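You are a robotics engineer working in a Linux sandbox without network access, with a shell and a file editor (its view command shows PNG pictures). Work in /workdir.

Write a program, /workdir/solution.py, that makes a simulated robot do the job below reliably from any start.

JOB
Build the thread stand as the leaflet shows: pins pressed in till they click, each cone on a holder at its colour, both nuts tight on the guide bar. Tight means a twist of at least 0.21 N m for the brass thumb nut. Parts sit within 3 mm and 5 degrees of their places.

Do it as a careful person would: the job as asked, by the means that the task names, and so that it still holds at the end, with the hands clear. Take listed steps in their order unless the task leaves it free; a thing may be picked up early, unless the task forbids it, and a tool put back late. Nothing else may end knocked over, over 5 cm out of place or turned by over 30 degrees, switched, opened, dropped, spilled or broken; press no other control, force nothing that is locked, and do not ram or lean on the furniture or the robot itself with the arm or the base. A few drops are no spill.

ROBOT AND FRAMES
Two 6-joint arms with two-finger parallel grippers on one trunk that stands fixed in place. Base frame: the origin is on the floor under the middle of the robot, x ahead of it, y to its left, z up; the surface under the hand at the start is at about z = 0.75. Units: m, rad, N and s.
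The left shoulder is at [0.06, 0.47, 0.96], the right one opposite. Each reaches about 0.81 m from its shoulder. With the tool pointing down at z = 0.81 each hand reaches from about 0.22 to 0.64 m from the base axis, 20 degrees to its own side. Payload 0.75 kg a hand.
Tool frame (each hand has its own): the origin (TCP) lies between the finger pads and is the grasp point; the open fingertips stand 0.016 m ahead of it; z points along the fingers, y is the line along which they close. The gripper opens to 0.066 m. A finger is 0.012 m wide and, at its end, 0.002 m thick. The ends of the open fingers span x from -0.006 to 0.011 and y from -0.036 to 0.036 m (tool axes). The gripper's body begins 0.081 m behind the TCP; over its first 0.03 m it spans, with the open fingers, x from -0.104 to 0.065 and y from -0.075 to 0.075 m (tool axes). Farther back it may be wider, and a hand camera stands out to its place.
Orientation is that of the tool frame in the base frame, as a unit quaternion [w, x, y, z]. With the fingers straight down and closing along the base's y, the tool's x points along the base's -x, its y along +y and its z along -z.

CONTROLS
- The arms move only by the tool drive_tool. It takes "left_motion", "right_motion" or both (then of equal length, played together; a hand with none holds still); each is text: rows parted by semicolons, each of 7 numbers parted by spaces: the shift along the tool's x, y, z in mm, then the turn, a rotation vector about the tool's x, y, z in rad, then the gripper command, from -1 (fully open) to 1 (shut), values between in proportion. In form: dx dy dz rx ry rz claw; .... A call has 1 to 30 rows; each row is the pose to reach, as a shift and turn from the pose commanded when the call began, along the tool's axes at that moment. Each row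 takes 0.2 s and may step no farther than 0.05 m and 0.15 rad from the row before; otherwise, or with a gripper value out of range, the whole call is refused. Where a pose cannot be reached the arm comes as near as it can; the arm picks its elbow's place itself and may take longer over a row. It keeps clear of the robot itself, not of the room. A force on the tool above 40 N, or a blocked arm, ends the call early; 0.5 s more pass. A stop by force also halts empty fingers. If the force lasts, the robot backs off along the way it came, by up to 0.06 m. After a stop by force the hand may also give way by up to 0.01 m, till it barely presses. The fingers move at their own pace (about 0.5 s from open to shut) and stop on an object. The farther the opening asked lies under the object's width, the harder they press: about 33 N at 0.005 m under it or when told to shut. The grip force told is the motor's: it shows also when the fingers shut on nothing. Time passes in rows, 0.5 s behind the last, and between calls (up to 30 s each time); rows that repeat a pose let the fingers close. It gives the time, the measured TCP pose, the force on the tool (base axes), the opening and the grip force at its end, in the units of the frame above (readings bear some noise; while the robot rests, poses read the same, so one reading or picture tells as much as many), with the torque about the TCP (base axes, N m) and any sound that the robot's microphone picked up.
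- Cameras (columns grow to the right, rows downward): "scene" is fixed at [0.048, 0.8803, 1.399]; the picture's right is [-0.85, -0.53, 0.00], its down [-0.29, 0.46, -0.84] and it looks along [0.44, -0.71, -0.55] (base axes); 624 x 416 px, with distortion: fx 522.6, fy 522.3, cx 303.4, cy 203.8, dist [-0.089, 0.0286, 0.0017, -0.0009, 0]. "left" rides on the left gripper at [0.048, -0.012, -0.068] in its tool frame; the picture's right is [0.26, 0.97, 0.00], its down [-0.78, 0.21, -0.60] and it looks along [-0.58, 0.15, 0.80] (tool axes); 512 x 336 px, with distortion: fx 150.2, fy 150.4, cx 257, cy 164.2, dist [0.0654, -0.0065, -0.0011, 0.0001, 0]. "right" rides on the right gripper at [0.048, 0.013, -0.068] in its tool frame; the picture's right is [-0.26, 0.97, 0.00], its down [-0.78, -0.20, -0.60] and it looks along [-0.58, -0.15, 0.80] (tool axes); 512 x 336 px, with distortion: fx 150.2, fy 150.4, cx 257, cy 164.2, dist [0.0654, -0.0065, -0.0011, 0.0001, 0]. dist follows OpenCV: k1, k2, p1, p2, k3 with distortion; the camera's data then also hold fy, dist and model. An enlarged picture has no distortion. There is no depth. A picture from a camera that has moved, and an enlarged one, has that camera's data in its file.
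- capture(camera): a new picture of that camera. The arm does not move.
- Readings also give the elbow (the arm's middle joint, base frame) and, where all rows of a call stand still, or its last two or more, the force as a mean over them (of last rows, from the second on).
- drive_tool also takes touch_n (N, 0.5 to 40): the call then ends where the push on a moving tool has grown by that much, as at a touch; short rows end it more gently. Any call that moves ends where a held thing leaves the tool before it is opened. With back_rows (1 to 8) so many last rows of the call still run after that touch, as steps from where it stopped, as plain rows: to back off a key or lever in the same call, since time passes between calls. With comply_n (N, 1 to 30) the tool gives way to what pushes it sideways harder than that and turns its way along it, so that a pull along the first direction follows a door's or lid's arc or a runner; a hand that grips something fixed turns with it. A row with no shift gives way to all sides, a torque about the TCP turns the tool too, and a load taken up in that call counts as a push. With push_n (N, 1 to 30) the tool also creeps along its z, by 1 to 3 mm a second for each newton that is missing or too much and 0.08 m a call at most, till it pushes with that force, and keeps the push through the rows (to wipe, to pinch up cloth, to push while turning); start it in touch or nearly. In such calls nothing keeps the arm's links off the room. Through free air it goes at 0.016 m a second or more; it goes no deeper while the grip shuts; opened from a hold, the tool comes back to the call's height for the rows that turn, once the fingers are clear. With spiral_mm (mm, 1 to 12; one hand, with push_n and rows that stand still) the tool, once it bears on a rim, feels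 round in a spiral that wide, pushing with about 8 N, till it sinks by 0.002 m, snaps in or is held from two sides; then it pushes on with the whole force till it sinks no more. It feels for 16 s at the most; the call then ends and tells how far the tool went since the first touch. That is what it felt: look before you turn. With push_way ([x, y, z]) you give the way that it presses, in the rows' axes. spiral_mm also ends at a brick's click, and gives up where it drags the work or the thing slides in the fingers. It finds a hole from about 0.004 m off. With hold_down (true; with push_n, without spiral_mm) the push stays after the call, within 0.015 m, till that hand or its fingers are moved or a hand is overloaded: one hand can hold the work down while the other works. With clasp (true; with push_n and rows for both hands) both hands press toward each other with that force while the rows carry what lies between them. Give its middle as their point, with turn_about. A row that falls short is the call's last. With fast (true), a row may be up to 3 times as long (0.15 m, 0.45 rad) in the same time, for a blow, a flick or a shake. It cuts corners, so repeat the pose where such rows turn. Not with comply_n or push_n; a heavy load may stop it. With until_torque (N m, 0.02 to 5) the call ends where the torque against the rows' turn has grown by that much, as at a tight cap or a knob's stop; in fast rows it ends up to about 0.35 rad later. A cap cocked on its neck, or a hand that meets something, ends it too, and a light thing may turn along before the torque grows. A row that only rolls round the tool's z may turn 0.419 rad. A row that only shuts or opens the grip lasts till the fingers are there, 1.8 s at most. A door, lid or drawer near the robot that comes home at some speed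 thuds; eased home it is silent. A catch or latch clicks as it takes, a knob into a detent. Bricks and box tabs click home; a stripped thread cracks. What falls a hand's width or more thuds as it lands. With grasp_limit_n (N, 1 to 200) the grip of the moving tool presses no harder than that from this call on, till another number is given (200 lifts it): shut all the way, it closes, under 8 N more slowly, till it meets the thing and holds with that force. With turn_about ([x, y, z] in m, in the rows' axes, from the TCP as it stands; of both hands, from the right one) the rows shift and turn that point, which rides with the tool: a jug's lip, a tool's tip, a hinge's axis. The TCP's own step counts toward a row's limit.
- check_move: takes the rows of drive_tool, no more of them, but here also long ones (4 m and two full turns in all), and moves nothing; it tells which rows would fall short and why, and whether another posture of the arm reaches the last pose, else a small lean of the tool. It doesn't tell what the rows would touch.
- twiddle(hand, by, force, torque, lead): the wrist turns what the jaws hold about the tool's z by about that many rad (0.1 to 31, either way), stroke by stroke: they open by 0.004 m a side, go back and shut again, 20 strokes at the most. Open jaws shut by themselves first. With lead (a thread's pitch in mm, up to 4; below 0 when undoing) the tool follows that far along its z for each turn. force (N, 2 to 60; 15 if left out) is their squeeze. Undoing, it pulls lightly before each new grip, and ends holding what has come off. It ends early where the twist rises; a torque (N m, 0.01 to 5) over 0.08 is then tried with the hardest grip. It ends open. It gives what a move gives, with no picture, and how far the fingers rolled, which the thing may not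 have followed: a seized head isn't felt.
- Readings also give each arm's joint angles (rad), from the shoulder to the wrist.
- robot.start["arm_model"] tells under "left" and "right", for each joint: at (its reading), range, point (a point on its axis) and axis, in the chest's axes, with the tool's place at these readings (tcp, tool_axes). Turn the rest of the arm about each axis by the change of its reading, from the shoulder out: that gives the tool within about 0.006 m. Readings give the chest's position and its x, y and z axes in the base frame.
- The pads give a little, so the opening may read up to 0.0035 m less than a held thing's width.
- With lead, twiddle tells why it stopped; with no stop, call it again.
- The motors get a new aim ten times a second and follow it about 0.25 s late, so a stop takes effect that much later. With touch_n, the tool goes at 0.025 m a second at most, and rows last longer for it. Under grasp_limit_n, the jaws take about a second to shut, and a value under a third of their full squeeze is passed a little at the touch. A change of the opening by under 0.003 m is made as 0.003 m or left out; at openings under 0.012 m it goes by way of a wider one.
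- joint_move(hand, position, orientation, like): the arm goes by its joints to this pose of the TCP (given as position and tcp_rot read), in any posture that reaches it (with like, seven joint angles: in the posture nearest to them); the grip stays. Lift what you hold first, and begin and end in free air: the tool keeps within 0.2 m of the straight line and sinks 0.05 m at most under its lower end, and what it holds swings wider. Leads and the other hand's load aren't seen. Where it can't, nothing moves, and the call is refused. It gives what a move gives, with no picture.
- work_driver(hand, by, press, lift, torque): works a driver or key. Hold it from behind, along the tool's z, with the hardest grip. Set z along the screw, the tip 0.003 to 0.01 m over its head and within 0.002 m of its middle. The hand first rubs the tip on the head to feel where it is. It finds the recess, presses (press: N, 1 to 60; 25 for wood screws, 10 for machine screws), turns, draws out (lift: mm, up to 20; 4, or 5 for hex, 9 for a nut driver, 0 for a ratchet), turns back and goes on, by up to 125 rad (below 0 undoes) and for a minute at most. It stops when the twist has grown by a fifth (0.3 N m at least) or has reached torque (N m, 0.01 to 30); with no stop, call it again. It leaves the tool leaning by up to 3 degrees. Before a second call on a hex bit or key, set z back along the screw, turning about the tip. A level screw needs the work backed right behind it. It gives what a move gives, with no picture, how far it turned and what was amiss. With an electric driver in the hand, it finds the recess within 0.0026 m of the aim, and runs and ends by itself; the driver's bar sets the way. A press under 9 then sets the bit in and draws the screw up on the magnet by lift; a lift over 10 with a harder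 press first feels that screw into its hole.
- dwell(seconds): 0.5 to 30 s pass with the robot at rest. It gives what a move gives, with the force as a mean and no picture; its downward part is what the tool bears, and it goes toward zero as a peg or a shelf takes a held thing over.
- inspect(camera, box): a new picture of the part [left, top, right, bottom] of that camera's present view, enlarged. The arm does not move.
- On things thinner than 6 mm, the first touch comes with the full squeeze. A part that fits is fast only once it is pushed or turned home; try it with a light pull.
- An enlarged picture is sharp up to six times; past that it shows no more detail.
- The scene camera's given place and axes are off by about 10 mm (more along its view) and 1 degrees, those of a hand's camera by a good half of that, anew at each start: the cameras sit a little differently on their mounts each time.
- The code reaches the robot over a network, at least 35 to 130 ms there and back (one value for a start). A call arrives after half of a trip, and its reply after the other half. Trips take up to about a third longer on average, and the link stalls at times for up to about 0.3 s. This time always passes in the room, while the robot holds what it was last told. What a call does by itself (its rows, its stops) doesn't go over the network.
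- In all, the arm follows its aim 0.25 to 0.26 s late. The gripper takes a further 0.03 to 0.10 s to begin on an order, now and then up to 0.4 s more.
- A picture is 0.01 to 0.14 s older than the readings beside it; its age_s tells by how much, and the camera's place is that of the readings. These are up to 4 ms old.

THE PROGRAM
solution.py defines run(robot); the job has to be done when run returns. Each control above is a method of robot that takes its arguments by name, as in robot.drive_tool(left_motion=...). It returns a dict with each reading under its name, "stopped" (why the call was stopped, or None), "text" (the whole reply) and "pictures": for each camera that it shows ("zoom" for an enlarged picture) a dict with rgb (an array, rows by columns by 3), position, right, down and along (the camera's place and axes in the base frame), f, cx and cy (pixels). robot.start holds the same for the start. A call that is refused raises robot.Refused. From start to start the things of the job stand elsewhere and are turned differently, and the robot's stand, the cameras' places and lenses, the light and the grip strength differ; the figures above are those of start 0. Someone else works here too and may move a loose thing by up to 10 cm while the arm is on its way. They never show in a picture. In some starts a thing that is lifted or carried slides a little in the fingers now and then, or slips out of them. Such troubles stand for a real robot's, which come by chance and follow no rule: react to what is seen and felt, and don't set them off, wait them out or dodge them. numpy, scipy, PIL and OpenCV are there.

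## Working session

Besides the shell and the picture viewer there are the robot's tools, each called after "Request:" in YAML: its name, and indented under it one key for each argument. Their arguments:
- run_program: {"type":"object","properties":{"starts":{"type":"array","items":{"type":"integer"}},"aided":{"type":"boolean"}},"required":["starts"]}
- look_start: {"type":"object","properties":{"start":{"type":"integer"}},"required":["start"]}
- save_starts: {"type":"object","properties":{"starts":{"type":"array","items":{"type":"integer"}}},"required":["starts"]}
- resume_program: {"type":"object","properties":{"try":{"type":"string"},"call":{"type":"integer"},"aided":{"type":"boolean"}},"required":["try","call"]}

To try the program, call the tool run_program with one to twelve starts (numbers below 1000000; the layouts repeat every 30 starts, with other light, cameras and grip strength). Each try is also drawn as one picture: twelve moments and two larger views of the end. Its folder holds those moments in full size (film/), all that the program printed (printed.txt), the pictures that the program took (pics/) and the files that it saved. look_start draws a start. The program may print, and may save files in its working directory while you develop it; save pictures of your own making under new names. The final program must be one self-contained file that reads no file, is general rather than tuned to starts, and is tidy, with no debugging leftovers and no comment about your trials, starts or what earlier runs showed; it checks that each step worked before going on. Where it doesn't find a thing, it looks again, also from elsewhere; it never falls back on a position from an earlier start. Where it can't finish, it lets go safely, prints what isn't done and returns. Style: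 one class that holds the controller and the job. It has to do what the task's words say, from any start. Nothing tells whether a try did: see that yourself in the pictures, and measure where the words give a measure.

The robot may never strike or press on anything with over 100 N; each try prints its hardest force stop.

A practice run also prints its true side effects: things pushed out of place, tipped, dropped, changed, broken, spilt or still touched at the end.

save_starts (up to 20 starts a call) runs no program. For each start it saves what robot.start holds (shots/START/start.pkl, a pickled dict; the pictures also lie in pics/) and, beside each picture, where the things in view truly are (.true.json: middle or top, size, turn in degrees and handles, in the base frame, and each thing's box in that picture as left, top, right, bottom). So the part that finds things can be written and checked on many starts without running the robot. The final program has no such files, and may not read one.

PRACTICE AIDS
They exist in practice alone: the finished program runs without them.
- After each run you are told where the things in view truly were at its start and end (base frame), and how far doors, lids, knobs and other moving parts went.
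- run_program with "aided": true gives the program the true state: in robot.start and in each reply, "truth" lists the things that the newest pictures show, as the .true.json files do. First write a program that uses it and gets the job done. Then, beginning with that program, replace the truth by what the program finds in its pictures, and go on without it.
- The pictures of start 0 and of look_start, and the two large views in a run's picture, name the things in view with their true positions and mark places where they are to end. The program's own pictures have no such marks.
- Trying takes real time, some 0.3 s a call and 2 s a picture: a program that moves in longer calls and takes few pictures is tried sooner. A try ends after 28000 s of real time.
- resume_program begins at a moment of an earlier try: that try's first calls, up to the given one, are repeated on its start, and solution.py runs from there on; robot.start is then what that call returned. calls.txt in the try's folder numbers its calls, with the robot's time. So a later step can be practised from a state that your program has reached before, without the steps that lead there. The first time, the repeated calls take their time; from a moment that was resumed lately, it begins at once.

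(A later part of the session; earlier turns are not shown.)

```bash
cd /workdir && wc -l src/*.py && cat src/a1_head.py src/b_arm.py
```

```text
   257 src/a1_head.py
   214 src/a2_shapes.py
    99 src/a3_space.py
   135 src/a4_maps.py
   239 src/b_arm.py
   236 src/c_plan.py
   204 src/d0_survey.py
   347 src/d_handle.py
    98 src/e_base.py
   106 src/f_job.py
  1935 total
"""Builds the thread stand of the leaflet with two arms, guided by the hand cameras.

Poses are 4 x 4 matrices in the robot's base frame, lengths are in metres.
"""
from contextlib import suppress
from itertools import product
from types import SimpleNamespace

import cv2
import numpy as np
from scipy import ndimage
from scipy.optimize import least_squares
from scipy.spatial.distance import cdist
from scipy.spatial.transform import Rotation

HANDS = ("left", "right")
TABLE = 0.75
UP = np.array([0.0, 0.0, 1.0])
DOWN = np.diag([-1.0, 1.0, -1.0])
OPEN = 0.066
SAFE_HEIGHT = 0.878

# The twist to be read at the wrist for a tight nut: 0.21 N m, and a margin for the joint's friction.
TIGHT = 0.32

# The arms: readings of the six real joints, and how far each trails its aim
# (rad per N m of weight; rad of friction; rad of friction per N m).
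JOINTS = [0, 1, 3, 4, 5, 6]
SAG = np.array([0, 2.55, 2.6, 18, 10, 0]) / 1000
FRICTION = np.array([2.5, 3.2, 3.2, 3.0, 3.6, 3.3]) / 1000
LOAD_FRICTION = np.array([0, 1.5, 1.6, 5, 6, 0]) / 1000
UPPER_ARM, FOREARM, HAND_LENGTH = 0.306, 0.3, 0.2

# Corners of a finger in the tool's frame (mm), y counted from its gripping face.
FINGER = [(x, y, z) for z, half, thick in ((17, 7.5, 4), (-20, 14, 18), (-45, 20, 39), (-62, 22, 39))
          for x in (-half, half) for y in (-0.5, thick)]

# The stand's base, in its own frame: x along it, z up from the table.
PLATE = np.array([0.155, 0.067, 0.016])
HOLES = np.array([[x, -0.013, 0.016] for x in (-0.108, -0.036, 0.036, 0.108)])
MARKS = HOLES * [1, 0, 1] + [0, -0.056, 0]
SOCKETS = np.array([[x, 0.047, 0.056] for x in (-0.135, 0.135)])

# Where the foot of each part is to end, in the base's frame and in the leaflet's order.
SEATS = {"pin": HOLES - UP * 0.010, "holder": HOLES, "cone": HOLES + UP * 0.004, "mast": SOCKETS - UP * 0.04,
         "bar": SOCKETS.mean(0, keepdims=True) + UP * 0.146, "nut": SOCKETS + UP * 0.154}

# Ways to hold each kind of part, the best first: the height above its foot in mm, and the lean of the
# fingers from its axis in degrees. ROLLS are sideways leans that a hold may have besides, and SHIFTS
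# are further holds that only serve to turn a part over.
HOLDS = {"pin": [(64, 20), (64, 10), (64, 30), (60, 38), (55, 46), (50, 55)],
         "holder": [(34, lean) for lean in (5, -5, 15, 25, 35, 45)],
         "cone": [(84, lean) for lean in (5, -5, 15, 25, 35, 45)],
         "mast": [(137, 15), (138, 5), (132, 23), (124, 30)],
         "bar": [(13, lean) for lean in (0, 10, 20, 30, 40)],
         "nut": [(21, lean) for lean in (0, 10, 20, 30, 40)],
         "socket": [(-9, lean) for lean in (10, 0, 20, 30, 40, 48)]}
ROLLS = {"bar": (8, -8, 16, -16)}
SHIFTS = {"cone": [(72, lean * way) for lean in (45, 55, 65, 80, 97, 115, 130) for way in (1, -1)]}

# spins: in how many turns a part is the same; width: what the fingers hold; opening: their gap round it;
# rise: the lift that frees it; depth: how far it slides into its seat; sure: the share of its edges
# that a picture of it shows at least; play: how far it may turn between the pads.
KINDS = {name: SimpleNamespace(**dict(zip("spins width opening rise depth sure play".split(), row))) for name, *row in (
    ("pin", 24, 0.012, 0.032, 0.04, 0.010, 0.45, 0.02),
    ("holder", 24, 0.033, 0.056, 0.03, 0.070, 0.62, 0.04),
    ("cone", 24, 0.044, 0.064, 0.03, 0.066, 0.55, 0.04),
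    ("mast", 4, 0.014, 0.036, 0.055, 0.040, 0.42, 0.008),
    ("bar", 2, 0.024, 0.036, 0.03, 0.020, 0.55, 0.02),
    ("nut", 24, 0.027, 0.046, 0.03, 0.012, 0.6, 0.04),
    ("socket", 4, 0.028, 0.054, 0.04, 0.0, 0.0, 0.0))}


def rotation(vector):
    return cv2.Rodrigues(np.array(vector, float))[0]


def rotvec(matrix):
    return Rotation.from_matrix(matrix[:3, :3]).as_rotvec()


def pose(rot=np.eye(3), place=(0, 0, 0)):
    out = np.eye(4)
    out[:3, :3], out[:3, 3] = rot, place
    return out


def from_twist(six):
    return pose(rotation(six[3:6]), six[:3])


def to_twist(matrix):
    return np.r_[matrix[:3, 3], rotvec(matrix)]


def inverse(matrix):
    return pose(matrix[:3, :3].T, -matrix[:3, :3].T @ matrix[:3, 3])


def apply(matrix, points):
    return np.asarray(points) @ matrix[:3, :3].T + matrix[:3, 3]


def shifted(matrix, shift):
    return pose(matrix[:3, :3], matrix[:3, 3] + shift)


def flat_pose(x, y, yaw, z=TABLE):
    return pose(rotation(UP * yaw), (x, y, z))


def heading(matrix):
    return np.arctan2(matrix[1, 0], matrix[0, 0])


def wrap(angle):
    return (angle + np.pi) % (2 * np.pi) - np.pi


def unit(vector):
    return vector / (np.linalg.norm(vector, axis=-1, keepdims=True) + 1e-12)


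def square_up(matrix):
    u, _, vt = np.linalg.svd(matrix)
    return u @ vt


def hand_rotation(yaw, pitch=0.0):
    """Fingers down, the camera looking towards yaw, the fingers leaning that way by pitch."""
    return rotation(UP * yaw) @ rotation([0, -pitch, 0]) @ DOWN


def flattened(matrix):
    return flat_pose(*matrix[:2, 3], heading(matrix))


def tilt_of(matrix):
    return np.arccos(np.clip(matrix[2, 2], -1, 1))


def blend(a, b, t):
    """The pose a share t of the way from a to b."""
    turn = rotvec(b[:3, :3] @ a[:3, :3].T)
    return pose(rotation(turn * t) @ a[:3, :3], a[:3, 3] + t * (b[:3, 3] - a[:3, 3]))


def project(view, points, camera=None):
    """Pixels at which points show in a view."""
    local = apply(inverse(view.pose if camera is None else camera), points)
    depth = np.maximum(local[..., 2], 1e-4)
    x, y = local[..., 0] / depth, local[..., 1] / depth
    k1, k2, p1, p2 = view.dist[:4]
    r2 = np.minimum(x * x + y * y, 5)
    gain = 1 + k1 * r2 + k2 * r2 * r2
    return np.stack([view.f * (x * gain + 2 * p1 * x * y + p2 * (r2 + 2 * x * x)) + view.cx,
                     view.fy * (y * gain + p1 * (r2 + 2 * y * y) + 2 * p2 * x * y) + view.cy], -1)


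def rays(view, pixels):
    lens = np.array([[view.f, 0, view.cx], [0, view.fy, view.cy], [0, 0, 1]])
    flat = cv2.undistortPointsIter(np.array(pixels, float).reshape(-1, 1, 2), lens, view.dist,
                                   None, None, (3, 30, 1e-8))[:, 0]
    return unit(np.c_[flat, np.ones(len(flat))]) @ view.pose[:3, :3].T


def on_level(view, pixels, z):
    """Where the rays through pixels meet the level z."""
    way, eye = rays(view, pixels), view.pose[:3, 3]
    return eye + way * ((z - eye[2]) / np.minimum(way[:, 2], -1e-3))[:, None]


def in_picture(view, pixels, margin=3):
    size = np.array(view.rgb.shape[1::-1])
    return ((pixels > margin) & (pixels < size - 1 - margin)).all(-1)


def sample(image, pixels):
    grid = np.asarray(pixels, np.float32)
    single = grid.ndim == 2
    grid = np.ascontiguousarray(grid[:, None] if single else grid)
    out = cv2.remap(image, grid, None, cv2.INTER_LINEAR, borderMode=cv2.BORDER_REPLICATE)
    return out[:, 0] if single else out


def line_edge(a, b, count, margin=0.12):
    """An edge is an array of rows: a point on it and its direction there."""
    a, b = np.array(a, float), np.array(b, float)
    share = np.linspace(margin, 1 - margin, count)[:, None]
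    return np.c_[a + (b - a) * share, np.tile(unit(b - a), (count, 1))]


def box_edge(centre, half, counts, sense=1, margin=0.15):
    """A level rectangle; with sense 1 its inside lies to the left, seen from above."""
    corners = np.array(centre) + np.array([[-1, -1, 0], [1, -1, 0], [1, 1, 0], [-1, 1, 0]]) * [*half[:2], 0]
    sides = [line_edge(corners[i], corners[(i + 1) % 4], counts[i % 2], margin) for i in range(4)]
    return np.vstack(sides) * [1, 1, 1, sense, sense, sense]


def ring_edge(centre, radius, count, sense=1):
    """A level circle; with sense 1 its inside lies to the left, seen from above."""
    angle = np.arange(count) * 2 * np.pi / count
    out = np.c_[np.cos(angle), np.sin(angle), 0 * angle]
    return np.c_[np.array(centre) + radius * out, sense * np.cross(UP, out)]


def moved_edge(matrix, edge):
    return np.c_[apply(matrix, edge[:, :3]), edge[:, 3:] @ matrix[:3, :3].T]


def edge_pixels(view, edge, camera=None):
    """An edge's pixels, and its normals there, which point to its left."""
    pixels = project(view, edge[:, :3], camera)
    along = unit(project(view, edge[:, :3] + 1e-4 * edge[:, 3:], camera) - pixels)
    return pixels, np.c_[along[:, 1], -along[:, 0]]


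def find_steps(image, pixels, normals, reach):
    """The steepest rise of the image along each normal (of a colour image: its steepest change)."""
    offsets = np.arange(-reach - 2, reach + 2.01, 0.5)
    along = np.c_[-normals[:, 1], normals[:, 0]]
    grid = pixels[:, None] + normals[:, None] * offsets[None, :, None]
    profile = sum(sample(image, grid + k * along[:, None]) for k in (-1, 0, 1)) / 3
    slope = 2 * ndimage.gaussian_filter1d(profile, 1.6, axis=1, order=1)
    if slope.ndim == 3:
        slope = np.linalg.norm(slope, axis=2)
    peak = np.zeros(slope.shape, bool)
    peak[:, 4:-4] = (slope[:, 4:-4] >= slope[:, 3:-5]) & (slope[:, 4:-4] >= slope[:, 5:-3])
    score = np.maximum(slope, 0) * peak * np.exp(-0.5 * (offsets / reach) ** 2)
    best = np.clip(score.argmax(1), 1, len(offsets) - 2)
    row = np.arange(len(pixels))
    before, top, after = slope[row, best - 1], slope[row, best], slope[row, best + 1]
    strength = top * (score[row, best] > 0)
    fine = np.clip(0.25 * (before - after) / np.minimum(before - 2 * top + after, -1e-6), -0.5, 0.5)
    return pixels + normals * (offsets[best] + fine)[:, None], strength


def base_edges():
    """The edges of the base, with its light faces to their left."""
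    edges = [box_edge((0, 0, PLATE[2]), PLATE, (30, 14), margin=0.04)]
    edges += [box_edge(mark, (0.01985, 0.00685), (6, 4), -1) for mark in MARKS]
    edges += [ring_edge(hole, 0.0036, 16, -1) for hole in HOLES]
    for socket in SOCKETS:
        edges += [box_edge(socket, (0.014, 0.014), (7, 7)), box_edge(socket, (0.0073, 0.0073), (5, 5), -1)]
    return np.vstack(edges)


BASE_EDGES = base_edges()


class Unfinished(Exception):
    """A step of the job could not be done."""


class Setback(Unfinished):
    """A step went wrong in a way that another try may put right."""


class ThreadStandBuilder:
    """The controller of both arms, and the job."""

    def __init__(self, robot):
        self.robot = robot
        self.reading = robot.start
        self.arms = {hand: self.new_arm(hand) for hand in HANDS}
        self.base, self.base_lost = None, False
        self.random = np.random.default_rng(0)
        self.parts, self.fixtures = [], []
        self.sightings, self.stations = [], []
        self.free = self.zone = None
        self.clicks = 0

    # ---------------------------------------------------------------- kinematics

    def new_arm(self, hand):
        start = self.robot.start
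        model = start["arm_model"][hand]
        chest = pose(square_up(np.array(start["chest axes"]).T), start["chest position"])
        tool = chest @ pose(square_up(np.array(model["tool_axes"]).T), model["tcp"])
        picture = start["pictures"][hand]
        return SimpleNamespace(
            hand=hand, side=1 if hand == "left" else -1, rest_tool=tool,
            rest=np.array(model["at"])[JOINTS], limits=np.array(model["range"])[JOINTS],
            points=apply(chest, np.array(model["point"])[JOINTS]),
            axes=unit(np.array(model["axis"])[JOINTS]) @ chest[:3, :3].T,
            nominal_mount=inverse(self.read_tool(hand)) @ self.read_camera(picture),
            mount=np.zeros(6), offsets=np.zeros(6), sense=np.zeros(6), aim=None, opening=OPEN,
            white=np.full(3, np.percentile(picture["rgb"].min(2), 97)), held=None, in_hand=None, parked=False)

    def read_tool(self, hand):
        w, x, y, z = self.reading[hand + "_tcp_rot"]
        return pose(Rotation.from_quat([x, y, z, w]).as_matrix(), self.reading[hand + "_position"])

    @staticmethod
    def read_camera(picture):
        axes = np.array([picture["right"], picture["down"], picture["along"]]).T
        return pose(square_up(axes), picture["position"])

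    @staticmethod
    def chain(arm, angles):
        """The tool's pose at these joint angles, with a point on each joint's axis, and the axes."""
        rot, place, points, axes = np.eye(3), np.zeros(3), [], []
        for point, axis, turn in zip(arm.points, arm.axes, angles - arm.rest):
            points.append(rot @ point + place)
            axes.append(rot @ axis)
            rot = rot @ rotation(axis * turn)
            place = points[-1] - rot @ point
        return pose(rot, place) @ arm.rest_tool, np.array(points), np.array(axes)

    def solve(self, arm, target, angles):
        """The joint angles near the given ones that put the tool at target, or None."""
        for _ in range(30):
            tool, points, axes = self.chain(arm, angles)
            error = np.r_[target[:3, 3] - tool[:3, 3], rotvec(target[:3, :3] @ tool[:3, :3].T)]
            if np.abs(error).max() < 2e-6:
                return angles
            jacobian = np.c_[np.cross(axes, tool[:3, 3] - points), axes].T
            step = np.linalg.solve(jacobian.T @ jacobian + 1e-7 * np.eye(6), jacobian.T @ error)
            angles = angles + step * min(1.0, 0.5 / np.abs(step).max())
        return None

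    def motor_angles(self, arm, tool=None):
        """The motors' angles, finer than they are read, from a read pose of the tool."""
        coarse = np.array(self.reading[arm.hand + "_joint angles"])[JOINTS]
        fine = self.solve(arm, self.read_tool(arm.hand) if tool is None else tool, coarse)
        return coarse if fine is None else fine

    def tool(self, arm):
        """Where the tool truly is."""
        return self.chain(arm, self.motor_angles(arm) + arm.offsets)[0]

    def lag(self, arm, angles, sense, push=0.0):
        """How far the joints rest from their aims after moving in the given senses, pushing down so hard."""
        tool, points, axes = self.chain(arm, angles)
        weights = [(7.85, (points[1] + points[2]) / 2, 2), (7.85, (points[2] + points[4]) / 2, 3),
                   (8.83, apply(tool, (0.005, 0, -0.11)), 6), (-push, tool[:3, 3], 6)]
        torque = np.zeros(6)
        for weight, centre, joints in weights:
            torque[:joints] += (axes * np.cross(centre - points, -weight * UP)).sum(1)[:joints]
        return SAG * torque - sense * (FRICTION + LOAD_FRICTION * np.abs(torque))

    # ---------------------------------------------------------------- motion

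    def call(self, control, **arguments):
        reply = getattr(self.robot, control)(**arguments)
        if "left_position" in reply:
            self.reading = reply
            self.clicks += "snap" in reply["text"]
        return reply

    def gap(self, arm):
        return self.reading[arm.hand + "_finger_gap"]

    def grips(self, arm, kind):
        return 0.55 * KINDS[kind].width < self.gap(arm) < KINDS[kind].width + 0.011

    def force(self, arm):
        return np.array(self.reading.get(arm.hand + "_mean force") or self.reading[arm.hand + "_ft_force"])

    @staticmethod
    def rows(arm, twists, gap=None):
        claw = 1 - 2 * (arm.opening if gap is None else gap) / OPEN
        text = "; ".join(" ".join(f"{value:.5f}" for value in (*(row[:3] * 1000), *row[3:], claw)) for row in twists)
        return {arm.hand + "_motion": text}

    def guess_aim(self, arm):
        """Estimates the pose that is commanded from where the joints have come to rest."""
        angles = self.motor_angles(arm)
        arm.aim = self.chain(arm, angles - self.lag(arm, angles, arm.sense))[0]

    def lead(self, arm, path, pushes=None):
        """The poses to command for a path of true poses, leading each joint by its sag and friction."""
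        if arm.aim is None:
            self.guess_aim(arm)
        angles, sense, steps = self.motor_angles(arm), arm.sense, []
        for target, push in zip(path, np.zeros(len(path)) if pushes is None else pushes):
            solved = self.solve(arm, target, angles + arm.offsets)
            if solved is None:
                raise Setback(f"the {arm.hand} arm does not reach {np.round(target[:3, 3], 3)}")
            step = solved - arm.offsets - angles
            sense = np.clip(sense + step / 0.001, -1, 1)
            angles = angles + step
            steps.append(self.chain(arm, angles - self.lag(arm, angles, sense, push))[0])
        arm.sense = sense
        return steps

    def play(self, arms, aims, **options):
        """Commands a list of poses to each of the arms, in step."""
        queue = list(zip(*aims))
        while queue:
            rows = [np.zeros((len(arms), 6))]
            while queue and len(rows) <= 30:
                row = np.array([to_twist(inverse(arm.aim) @ aim) for arm, aim in zip(arms, queue[0])])
                if len(rows) > 1 and np.linalg.norm(row[:, 3:], axis=1).max() > 2.8:
                    break
                parts = np.ceil((np.linalg.norm((row - rows[-1]).reshape(-1, 2, 3), axis=2) / [0.049, 0.145]).max())
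                rows.append(rows[-1] + (row - rows[-1]) / max(parts, 1))
                if parts <= 1:
                    queue.pop(0)
            motions = {}
            for arm, twists in zip(arms, np.swapaxes(rows[1:], 0, 1)):
                motions.update(self.rows(arm, twists))
                arm.aim = arm.aim @ from_twist(twists[-1])
            reply = self.call("drive_tool", **motions, **options)
            if reply["stopped"] or "out of reach" in reply["text"]:
                for arm in arms:
                    arm.aim = None
                raise Setback(f"a move was cut short: {reply['stopped'] or 'out of reach'}")
            for arm in arms:
                if arm.held is not None and not self.grips(arm, arm.held.kind):
                    raise Setback(f"the {arm.held.kind} has slipped from the fingers")

    def follow(self, arm, path, pushes=None, **options):
        """Drives through true poses, one a row."""
        self.play([arm], [self.lead(arm, path, pushes)], **options)

    def line(self, start, target, step):
        turn = np.linalg.norm(rotvec(inverse(start) @ target))
        count = int(np.ceil(max(np.linalg.norm(target[:3, 3] - start[:3, 3]) / step, turn / 0.1) - 1e-3))
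        return [blend(start, target, t) for t in eased(count + (count > 1))]

    def move(self, arm, *targets, step=0.035, **options):
        """Straight lines through the targets."""
        path = [self.tool(arm)]
        for target in targets:
            path += self.line(path[-1], target, step)
        self.follow(arm, path[1:] or path, **options)
        self.note_rest(arm)

    def note_rest(self, arm):
        """After a move through free air, draws the tracked aim towards what the joints show."""
        tracked = arm.aim
        self.guess_aim(arm)
        far = np.abs(to_twist(inverse(tracked) @ arm.aim) / [1, 1, 1, 3, 3, 3]).max() > 0.008
        arm.aim = blend(tracked, arm.aim, 1.0 if far else 0.3)

    def grip(self, arm, gap, force=200):
        """Opens or shuts the fingers to a gap, pressing no harder than force."""
        arm.opening = gap
        self.call("drive_tool", **self.rows(arm, [np.zeros(6)] * 3), grasp_limit_n=force)

    def wound(self, arm):
        """How far the last joint is turned about the tool's z."""
        return -arm.side * self.motor_angles(arm)[5]

    def roll(self, arm, turn, **options):
        """Turns the last joint alone. Returns whether the turn was stopped."""
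        if arm.aim is None:
            self.guess_aim(arm)
        twists = np.linspace(np.zeros(6), [0, 0, 0, 0, 0, turn], int(abs(turn) / 0.4) + 2)[1:]
        reply = self.call("drive_tool", **self.rows(arm, twists), **options)
        arm.aim = self.read_tool(arm.hand) if reply["stopped"] else arm.aim @ from_twist(twists[-1])
        if "out of reach" in reply["text"]:
            arm.aim = None
            raise Setback("the hand cannot turn here")
        return bool(reply["stopped"])

    # ---------------------------------------------------------------- pictures

    def camera(self, arm, angles, offsets=None, mount=None):
        offsets, mount = (arm.offsets, arm.mount) if offsets is None else (offsets, mount)
        return self.chain(arm, angles + offsets)[0] @ from_twist(mount) @ arm.nominal_mount

    def view_of(self, arm, picture, angles, gap):
        """A picture of a hand's camera with its lens and its true pose."""
        return SimpleNamespace(
            picture=picture, rgb=picture["rgb"].astype(np.float32), f=picture["f"], fy=picture.get("fy", picture["f"]),
            cx=picture["cx"], cy=picture["cy"], dist=np.array(picture.get("dist", np.zeros(5)), float),
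            angles=angles, pose=self.camera(arm, angles), tool=self.chain(arm, angles + arm.offsets)[0],
            gap=gap, arm=arm, white=arm.white)

    def lens(self, arm):
        """A hand's camera as it stands now, without taking a picture."""
        return self.view_of(arm, self.robot.start["pictures"][arm.hand], self.motor_angles(arm), self.gap(arm))

    def view(self, arm, box=None):
        """Takes a picture, or an enlarged one of a box in it."""
        if box is None:
            picture = self.robot.capture(camera=arm.hand)["pictures"][arm.hand]
        else:
            picture = self.robot.inspect(camera=arm.hand, box=[int(v) for v in box])["pictures"]["zoom"]
        angles = self.motor_angles(arm, self.read_camera(picture) @ inverse(arm.nominal_mount))
        return self.view_of(arm, picture, angles, self.gap(arm))

    def zoom(self, arm, points, margin=0.006):
        """A picture enlarged as far as it can be to show the points."""
        lens = self.lens(arm)
        size = np.array(lens.rgb.shape[1::-1], float)
        border = lens.f * margin / np.linalg.norm(points - lens.pose[:3, 3], axis=1)[:, None]
        pixels = project(lens, points)
        low, high = np.clip((pixels - border).min(0), 0, size), np.clip((pixels + border).max(0), 0, size)
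        half = size / 2 * max(((high - low) / size).max(), 1 / 6)
        if half[0] > 0.45 * size[0]:
            return self.view(arm)
        middle = np.clip((low + high) / 2, half, size - half)
        return self.view(arm, np.r_[middle - half, middle + half])
```

```bash
cd /workdir && cat src/c_plan.py src/a3_space.py
```

```text
    # ---------------------------------------------------------------- planning

    @staticmethod
    def posture(arm, tools):
        """For poses of the tool: how awkward each is (inf if out of reach), the elbow and the wrist."""
        fingers, closing = tools[:, :3, 2], tools[:, :3, 1]
        shoulder, wrist = arm.points[1], tools[:, :3, 3] - HAND_LENGTH * fingers
        span = np.linalg.norm(wrist - shoulder, axis=1)
        way, across = unit(wrist - shoulder), unit(np.cross(UP, wrist - shoulder))
        along = (UPPER_ARM ** 2 - FOREARM ** 2 + span ** 2) / (2 * span)
        rise = np.sqrt(np.maximum(UPPER_ARM ** 2 - along ** 2, 0))
        elbow = shoulder + way * along[:, None] + np.cross(way, across) * rise[:, None]
        forearm = unit(wrist - elbow)
        hinge = unit(np.cross(forearm, fingers))
        bend = np.arccos(np.clip((forearm * fingers).sum(1), -1, 1))
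        roll = np.arccos(np.clip((hinge * across).sum(1), -1, 1))
        twist = np.arccos(np.clip((hinge * closing).sum(1), -1, 1))
        cost = (np.maximum(span - 0.55, 0) / 0.035) ** 2 + (np.maximum(0.6 - bend, 0) / 0.25) ** 2
        cost += 0.3 * roll ** 2 + 0.08 * twist ** 2 + (np.maximum(0.25 - span, 0) / 0.05) ** 2
        possible = (span < 0.592) & (span > 0.16) & (bend > 0.25) & (bend < 2.08) & (roll < 1.7) & (twist < 2.8)
        return np.where(possible, cost, np.inf), elbow, wrist

    def balls(self, but=()):
        """What stands about, as balls."""
        found = [moved_balls(self.base @ pose(place=socket * [1, 1, 0]), BALLS["socket"])
                 for socket in SOCKETS if self.base is not None and "base" not in but]
        for part in self.parts:
            if not any(part is other for other in but) and part.pose is not None and not self.is_held(part):
                found.append(moved_balls(part.pose, BALLS[part.kind]))
        return np.vstack([np.zeros((0, 4)), *found])

    def is_held(self, part):
        return any(arm.held is part for arm in self.arms.values())

    def slabs(self):
        blocks = ROBOT_BODY + self.fixtures
        if self.base is not None:
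            blocks.append(slab(self.base, -1000 * PLATE[:2], 1000 * PLATE))
        return blocks

    def clearance(self, arm, tools, gap, balls, load=None):
        """How far arm, gripper and the balls of its load stay from everything, at each pose."""
        boxes, slabs = gripper_boxes(gap), self.slabs()
        _, elbow, wrist = self.posture(arm, tools)
        corners = np.stack([boxes[:, [i, j, k], [0, 1, 2]] for i in (0, 1) for j in (0, 1) for k in (0, 1)], 1)
        corners = np.einsum("nij,mj->nmi", tools[:, :3, :3], corners.reshape(-1, 3)) + tools[:, None, :3, 3]
        room = slab_distance(slabs, corners).min(1) + 0.004
        near = np.linalg.norm(balls[None, :, :3] - tools[:, None, :3, 3], axis=2).min(0) < 0.3
        if near.any():
            local = np.einsum("nji,nmj->nmi", tools[:, :3, :3], balls[None, near, :3] - tools[:, None, :3, 3])
            for low, high in boxes:
                room = np.minimum(room, (box_distance(local, low, high) - balls[near, 3]).min(1))
        carried = np.stack([np.c_[wrist + (elbow - wrist) * t, np.full(len(tools), 0.04)]
                            for t in np.linspace(0, 1, 8)], 1)
        if load is not None:
            held = np.einsum("nij,mj->nmi", tools[:, :3, :3], load[:, :3]) + tools[:, None, :3, 3]
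            carried = np.hstack([carried, np.dstack([held, np.tile(load[:, 3], (len(tools), 1))])])
        room = np.minimum(room, (slab_distance(slabs, carried[..., :3]) - carried[..., 3]).min(1))
        if len(balls):
            apart = cdist(carried[..., :3].reshape(-1, 3), balls[:, :3]) - balls[:, 3]
            room = np.minimum(room, (apart.min(1).reshape(len(tools), -1) - carried[..., 3]).min(1))
        return room

    def raised(self, arm, tool, z):
        """The tool lifted to z, and drawn towards the shoulder as far as its reach demands."""
        lifted = shifted(tool, UP * max(z - tool[2, 3], 0))
        span = apply(lifted, (0, 0, -HAND_LENGTH)) - arm.points[1]
        limit = max(np.linalg.norm(apply(tool, (0, 0, -HAND_LENGTH)) - arm.points[1]), 0.575)
        spare = np.sqrt(max(limit ** 2 - span[2] ** 2, 0.01)) - np.linalg.norm(span[:2])
        return shifted(lifted, unit(span * [1, 1, 0]) * min(spare, 0))

    @staticmethod
    def sweep(arm, start, goal, step):
        """Poses from start to goal that swing round the shoulder and keep the wrist within its range."""
        ends = []
        for tool in (start, goal):
            wrist = apply(tool, (0, 0, -HAND_LENGTH)) - arm.points[1]
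            azimuth, (yaw, pitch, roll) = np.arctan2(wrist[1], wrist[0]), tool_angles(tool)
            ends.append(np.array([azimuth, np.linalg.norm(wrist[:2]), wrist[2], wrap(yaw - azimuth), pitch, roll]))
        turn = abs(ends[1][0] + ends[1][3] - ends[0][0] - ends[0][3]) + np.abs(ends[1] - ends[0])[4:].sum()
        count = int(np.ceil(max(np.linalg.norm(goal[:3, 3] - start[:3, 3]) / step, turn / 0.1, 1)))
        path = []
        for t in eased(count + 1):
            azimuth, radius, height, yaw, pitch, roll = ends[0] + t * (ends[1] - ends[0])
            rot = Rotation.from_euler("ZYX", [azimuth + yaw, -pitch, roll]).as_matrix() @ DOWN
            wrist = arm.points[1] + [radius * np.cos(azimuth), radius * np.sin(azimuth), height]
            path.append(pose(rot, wrist + HAND_LENGTH * rot[:, 2]))
        return path

    def route(self, arm, goal, step):
        """The lowest way to goal, up, across and down, that is clear of everything."""
        start, part = self.tool(arm), arm.held
        balls = self.balls([part])
        load = None if part is None else moved_balls(arm.in_hand, BALLS[part.kind])
        best, lowest = None, min(start[2, 3], goal[2, 3])
        if np.linalg.norm((goal - start)[:2, 3]) > 0.06:
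            lowest = max(lowest, SAFE_HEIGHT + (0.016 if part is None else max(arm.in_hand[2, 3], 0.016)))
        for z in lowest + np.arange(0, 0.3, 0.025):
            high_start, high_goal = self.raised(arm, start, z), self.raised(arm, goal, z)
            across = self.sweep(arm, high_start, high_goal, step)
            path = np.array([start, *self.line(start, high_start, step), *across, *self.line(high_goal, goal, step)])
            checked = np.array([blend(a, b, t) for a, b in zip(path, path[1:]) for t in (0, 0.5)] + [goal])
            room = self.clearance(arm, checked, self.gap(arm), balls, load)
            from_ends = [np.linalg.norm(checked[:, :2, 3] - end[:2, 3], axis=1) for end in (start, goal)]
            wanted = np.minimum.reduce([room[0] + 0.4 * from_ends[0] - 0.004, room[-1] + 0.4 * from_ends[1] - 0.004,
                                        np.full(len(room), 0.03)])
            lack = (wanted - room).max() + 0.01 * np.isinf(self.posture(arm, path)[0][1:-1]).mean()
            if best is None or lack < best[0] - 0.001:
                best = lack, path
            if lack <= 0:
                break
        return best

    def travel(self, arm, goal, alone=True):
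        """Goes to a pose through free air; if alone, with the other arm out of the way."""
        if alone:
            self.park(self.arms[HANDS[arm.hand == "left"]])
        lack, path = self.route(arm, goal, 0.03)
        if lack > 0.028:
            raise Setback(f"the {arm.hand} arm has no clear way to {np.round(goal[:3, 3], 3)}")
        arm.parked = False
        self.follow(arm, path[1:])
        self.note_rest(arm)

    def park(self, arm):
        if not arm.parked:
            self.travel(arm, pose(hand_rotation(-0.1 * arm.side, 0.3), (0.37, 0.42 * arm.side, 1.08)), alone=False)
            arm.parked = True

    def tool_costs(self, arm, tools, gap, balls, rise):
        """What it costs to bring the tool down by rise to each of these poses."""
        above = tools.copy()
        above[:, 2, 3] += rise
        cost = np.maximum(self.posture(arm, tools)[0], self.posture(arm, above)[0])
        barred = (tools[:, 2, 2] > -0.4) | (np.abs(tools[:, 2, 1]) > 0.45) | (tools[:, 1, 3] * arm.side < -0.29)
        cost += 12 * tools[:, 2, 1] ** 2 + np.where(barred, np.inf, 0)
        chosen = np.flatnonzero(np.isfinite(cost))
        if len(chosen):
            room = self.clearance(arm, tools[chosen], gap, balls)
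            cost[chosen] += (np.maximum(0.018 - room, 0) / 0.009) ** 2 + np.where(room < -0.006, np.inf, 0)
        return cost

    def clear_of_robot(self, arm, tool, gap):
        """Asks the robot whether it would bring the tool this near to its own body."""
        if tool[0, 3] > 0.32:
            return True
        if arm.aim is None:
            self.guess_aim(arm)
        angles, rows = self.motor_angles(arm) + arm.offsets, [np.zeros(6)]
        way = self.sweep(arm, self.tool(arm), self.raised(arm, tool, 1.0), 0.1)
        for target in (*way[::-3][::-1], shifted(tool, (-0.002, 0, -0.002))):
            angles = self.solve(arm, target, angles)
            if angles is None:
                return False
            row = to_twist(inverse(arm.aim) @ self.chain(arm, angles - arm.offsets)[0])
            other_way = np.r_[row[:3], row[3:] - 2 * np.pi * unit(row[3:])]
            rows.append(min(row, other_way, key=lambda twist: np.linalg.norm(twist[3:] - rows[-1][3:])))
        return "robot's body" not in self.robot.check_move(**self.rows(arm, rows[1:], gap))["text"]

    def grasp_costs(self, part, stop):
        """What it costs to hold a part at a stop, by arm, hold and turn."""
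        kind, (grasps, effort), balls = KINDS[part.kind], GRASPS[part.kind], self.balls([part])
        tools, costs = stop.pose @ grasps.reshape(-1, 4, 4), []
        for arm in self.arms.values():
            cost = self.tool_costs(arm, tools, kind.opening, balls, kind.rise if stop.seat is None else kind.depth + 0.02)
            if stop.seat is not None and part.kind in ("pin", "mast"):
                mouth = apply(stop.pose, UP * (kind.depth + 0.003))
                cost += 4 * in_the_way((tools @ arm.nominal_mount)[:, :3, 3], mouth, self.balls([part, "base"]))
            costs.append(cost.reshape(grasps.shape[:2]) + effort[:, None] / 2)
        costs = np.array(costs)
        if stop.seat is not None:
            costs[:, len(HOLDS[part.kind]):] = np.inf
        if stop.pose is not part.pose:
            costs[:, :, kind.spins:] = np.inf
        return costs

    def table_room(self, but=()):
        """For each cell of the GRID, how far the bare table reaches round it; below zero where it is not bare."""
        cells, balls = level_grid(TABLE), self.balls(but)
        free = self.free.copy()
        if "base" not in but:
            free &= box_distance(apply(inverse(self.base), cells), -PLATE, PLATE) > 0
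        for ball in balls:
            free &= np.linalg.norm(GRID - ball[:2], axis=2) > ball[3]
        free = np.pad(free, 1)
        return (ndimage.distance_transform_edt(free) - ndimage.distance_transform_edt(~free))[1:-1, 1:-1] * CELL

    def seat_stop(self, kind, seat):
        return SimpleNamespace(pose=self.base @ pose(place=SEATS[kind][seat]), seat=seat)

    def way_stops(self, part, goal):
        """Where a part may be put down on its way, to be taken anew."""
        if part.kind in ("pin", "mast"):
            taken = [goal.seat] + [other.seat for other in self.parts if other.kind == part.kind]
            return [self.seat_stop(part.kind, seat) for seat in range(len(SEATS[part.kind])) if seat not in taken]
        room, stops = self.table_room([part]), []
        room[(GRID[..., 0] < 0.25) | (GRID[..., 0] > 0.52) | (np.abs(GRID[..., 1]) > 0.6)] = 0
        for _ in range(12):
            spot = GRID.reshape(-1, 2)[room.argmax()]
            if room.max() > (0.16 if part.kind == "bar" else 0.04):
                stops.append(resting(part.kind, 0, heading(goal.pose), spot))
            if room.max() > 0.06 and tilt_of(part.pose) > 0.5 and len(stops) < 45:
                stops += [resting(part.kind, RESTS[part.kind][1], yaw, spot) for yaw in np.arange(8) * np.pi / 4]
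            room[np.linalg.norm(GRID - spot, axis=2) < 0.07] = 0
        return [SimpleNamespace(pose=place, seat=None) for place in stops]

    def plan_leg(self, part, goal):
        """The first leg of the cheapest way of a part to its seat, or None."""
        stops = [SimpleNamespace(pose=part.pose, seat=None), goal]
        costs = [self.grasp_costs(part, stop) for stop in stops]
        grasps, opening = GRASPS[part.kind][0], KINDS[part.kind].opening
        for _ in range(80):
            best = np.array(costs).min(3).reshape(len(stops), -1)
            legs = (best[:, None] + best).min(2) + 3
            if legs[0, 1] > 8 and len(stops) == 2 and self.way_stops(part, goal):
                stops += self.way_stops(part, goal)
                costs += [self.grasp_costs(part, stop) for stop in stops[2:]]
                continue
            onward = np.where(np.arange(len(stops)) == 1, 0, np.inf)
            for _ in range(3):
                onward[2:] = np.minimum(onward, (legs + onward).min(1))[2:]
            to = (legs[0] + onward).argmin()
            if np.isinf(legs[0, to] + onward[to]):
                break
            hand, hold = divmod((best[0] + best[to]).argmin(), len(grasps))
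            arm, (take, put) = self.arms[HANDS[hand]], (costs[k][hand, hold].argmin() for k in (0, to))
            for k, spin in ((0, take), (to, put)):
                if not self.clear_of_robot(arm, stops[k].pose @ grasps[hold, spin], opening):
                    costs[k][hand, hold, spin] = np.inf
                    break
            else:
                square = grasps[hold, take % KINDS[part.kind].spins]
                return SimpleNamespace(cost=legs[0, to] + onward[to], arm=arm, grasp=grasps[hold, take], square=square,
                                       seat=stops[to].seat, pose=stops[to].pose @ grasps[hold, put] @ inverse(square))
        return None


# -------------------------------------------------------------------- room to move in

def column(radius, low, high, top_radius=None):
    """Balls (x, y, z, radius) that fill a column about the z axis, from mm."""
    top_radius = radius if top_radius is None else top_radius
    count = int(np.ceil((high - low) / radius)) + 1
    z, size = np.linspace(low, high, count), np.linspace(radius, top_radius, count)
    return np.c_[0 * z, 0 * z, z, size] / 1000


def moved_balls(matrix, balls):
    return np.c_[apply(matrix, balls[:, :3]), balls[:, 3]]


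BALLS = {
    "pin": column(6.5, 6, 75),
    "holder": np.vstack([column(19, 19, 27), np.c_[ring_edge((0, 0, 0.004), 0.026, 16)[:, :3], np.full(16, 0.004)]]),
    "cone": np.vstack([column(27, 24, 90, 18), np.c_[ring_edge((0, 0, 0.008), 0.02, 10)[:, :3], np.full(10, 0.008)]]),
    "mast": np.vstack([column(9.5, 9, 180), column(4, 190, 203)]),
    "bar": np.array([[x, y, 0.004, 0.007] for x in np.linspace(-0.144, 0.144, 25) for y in (-0.006, 0.006)]),
    "nut": np.array([[0, 0, 0.006, 0.012]]),
    "socket": column(18, 20, 42),
}


def gripper_boxes(gap):
    """Boxes (low corner, high corner) that enclose the gripper, in the tool's frame."""
    boxes = [(-104, -75, -111, 65, 75, -81), (-104, -50, -215, 45, 50, -111), (30, -30, -100, 65, 30, -67)]
    for low, high, half, thick in ((2, 16, 8, 7), (-12, 2, 11, 13), (-32, -12, 16, 25), (-81, -32, 24, 40)):
        inner, outer = gap * 500, gap * 500 + thick
        boxes += [(-half, inner, low, half, outer, high), (-half, -outer, low, half, -inner, high)]
    return np.array(boxes).reshape(-1, 2, 3) / 1000


def box_distance(points, low, high):
    beyond = np.maximum(low - points, points - high)
    return np.linalg.norm(np.maximum(beyond, 0), axis=-1) + np.minimum(beyond.max(-1), 0)


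def slab(place, low, high):
    """A block that stands on the table, from its corners in mm in the frame of place."""
    return SimpleNamespace(place=place, low=np.array([*low, -100]) / 1000, high=np.array(high) / 1000)


ROBOT_BODY = [slab(pose(), (-300, -600), (160, 600, 828)), slab(pose(), (-50, -570), (145, -370, 875)),
              slab(pose(), (-50, 370), (145, 570, 875))]


def slab_distance(slabs, points):
    distance = points[..., 2] - TABLE
    for block in slabs:
        distance = np.minimum(distance, box_distance(apply(inverse(block.place), points), block.low, block.high))
    return distance


def tool_angles(tool):
    """Yaw, pitch and roll of a tool; with no roll as for hand_rotation."""
    yaw, pitch, roll = Rotation.from_matrix(tool[:3, :3] @ DOWN).as_euler("ZYX")
    return np.array([yaw, -pitch, roll])


def eased(count):
    """Shares of a way, one a row, that start and end gently."""
    t = np.arange(1, count + 1) / count
    return t - 0.7 * np.sin(2 * np.pi * t) / (2 * np.pi)


def grasp_poses(kind):
    """The tool's poses on a part, by hold and by turn about its axis, and what each hold costs.

    The turns come once more for each of the kind's ROLLS.
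    """
    holds = np.array(HOLDS[kind] + SHIFTS.get(kind, []), float)
    spins = np.arange(KINDS[kind].spins) * 2 * np.pi / KINDS[kind].spins
    tips = pose(place=(0, 0, 0.009))
    rolls = [tips @ pose(rotation([np.radians(roll), 0, 0])) @ inverse(tips) for roll in (0, *ROLLS.get(kind, ()))]
    poses = [[pose(hand_rotation(spin, np.radians(lean)), UP * height / 1000) @ roll for roll in rolls for spin in spins]
             for height, lean in holds]
    return np.array(poses), np.minimum(np.abs(holds[:, 1] - holds[0, 1]) / 26, 1.7) ** 2


GRASPS = {kind: grasp_poses(kind) for kind in KINDS}


def in_the_way(eyes, points, balls):
    """Which of the lines from eyes to points a ball stands in."""
    sight, depth = unit(points - eyes), np.linalg.norm(points - eyes, axis=-1)
    towards = balls[:, :3] - eyes[..., None, :]
    along = (sight[..., None, :] * towards).sum(-1)
    miss = (towards ** 2).sum(-1) - along ** 2
    return ((miss < balls[:, 3] ** 2) & (along > 0) & (along < depth[..., None] - balls[:, 3])).any(-1)


def spots_on(places, points):
    """Where points of the base lie on the table, for each of its places (x, y, yaw)."""
    spots = (places[:, :1] + 1j * places[:, 1:2]) + np.exp(1j * places[:, 2:]) * (points[:, 0] + 1j * points[:, 1])
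    return np.stack([spots.real, spots.imag], -1)
```

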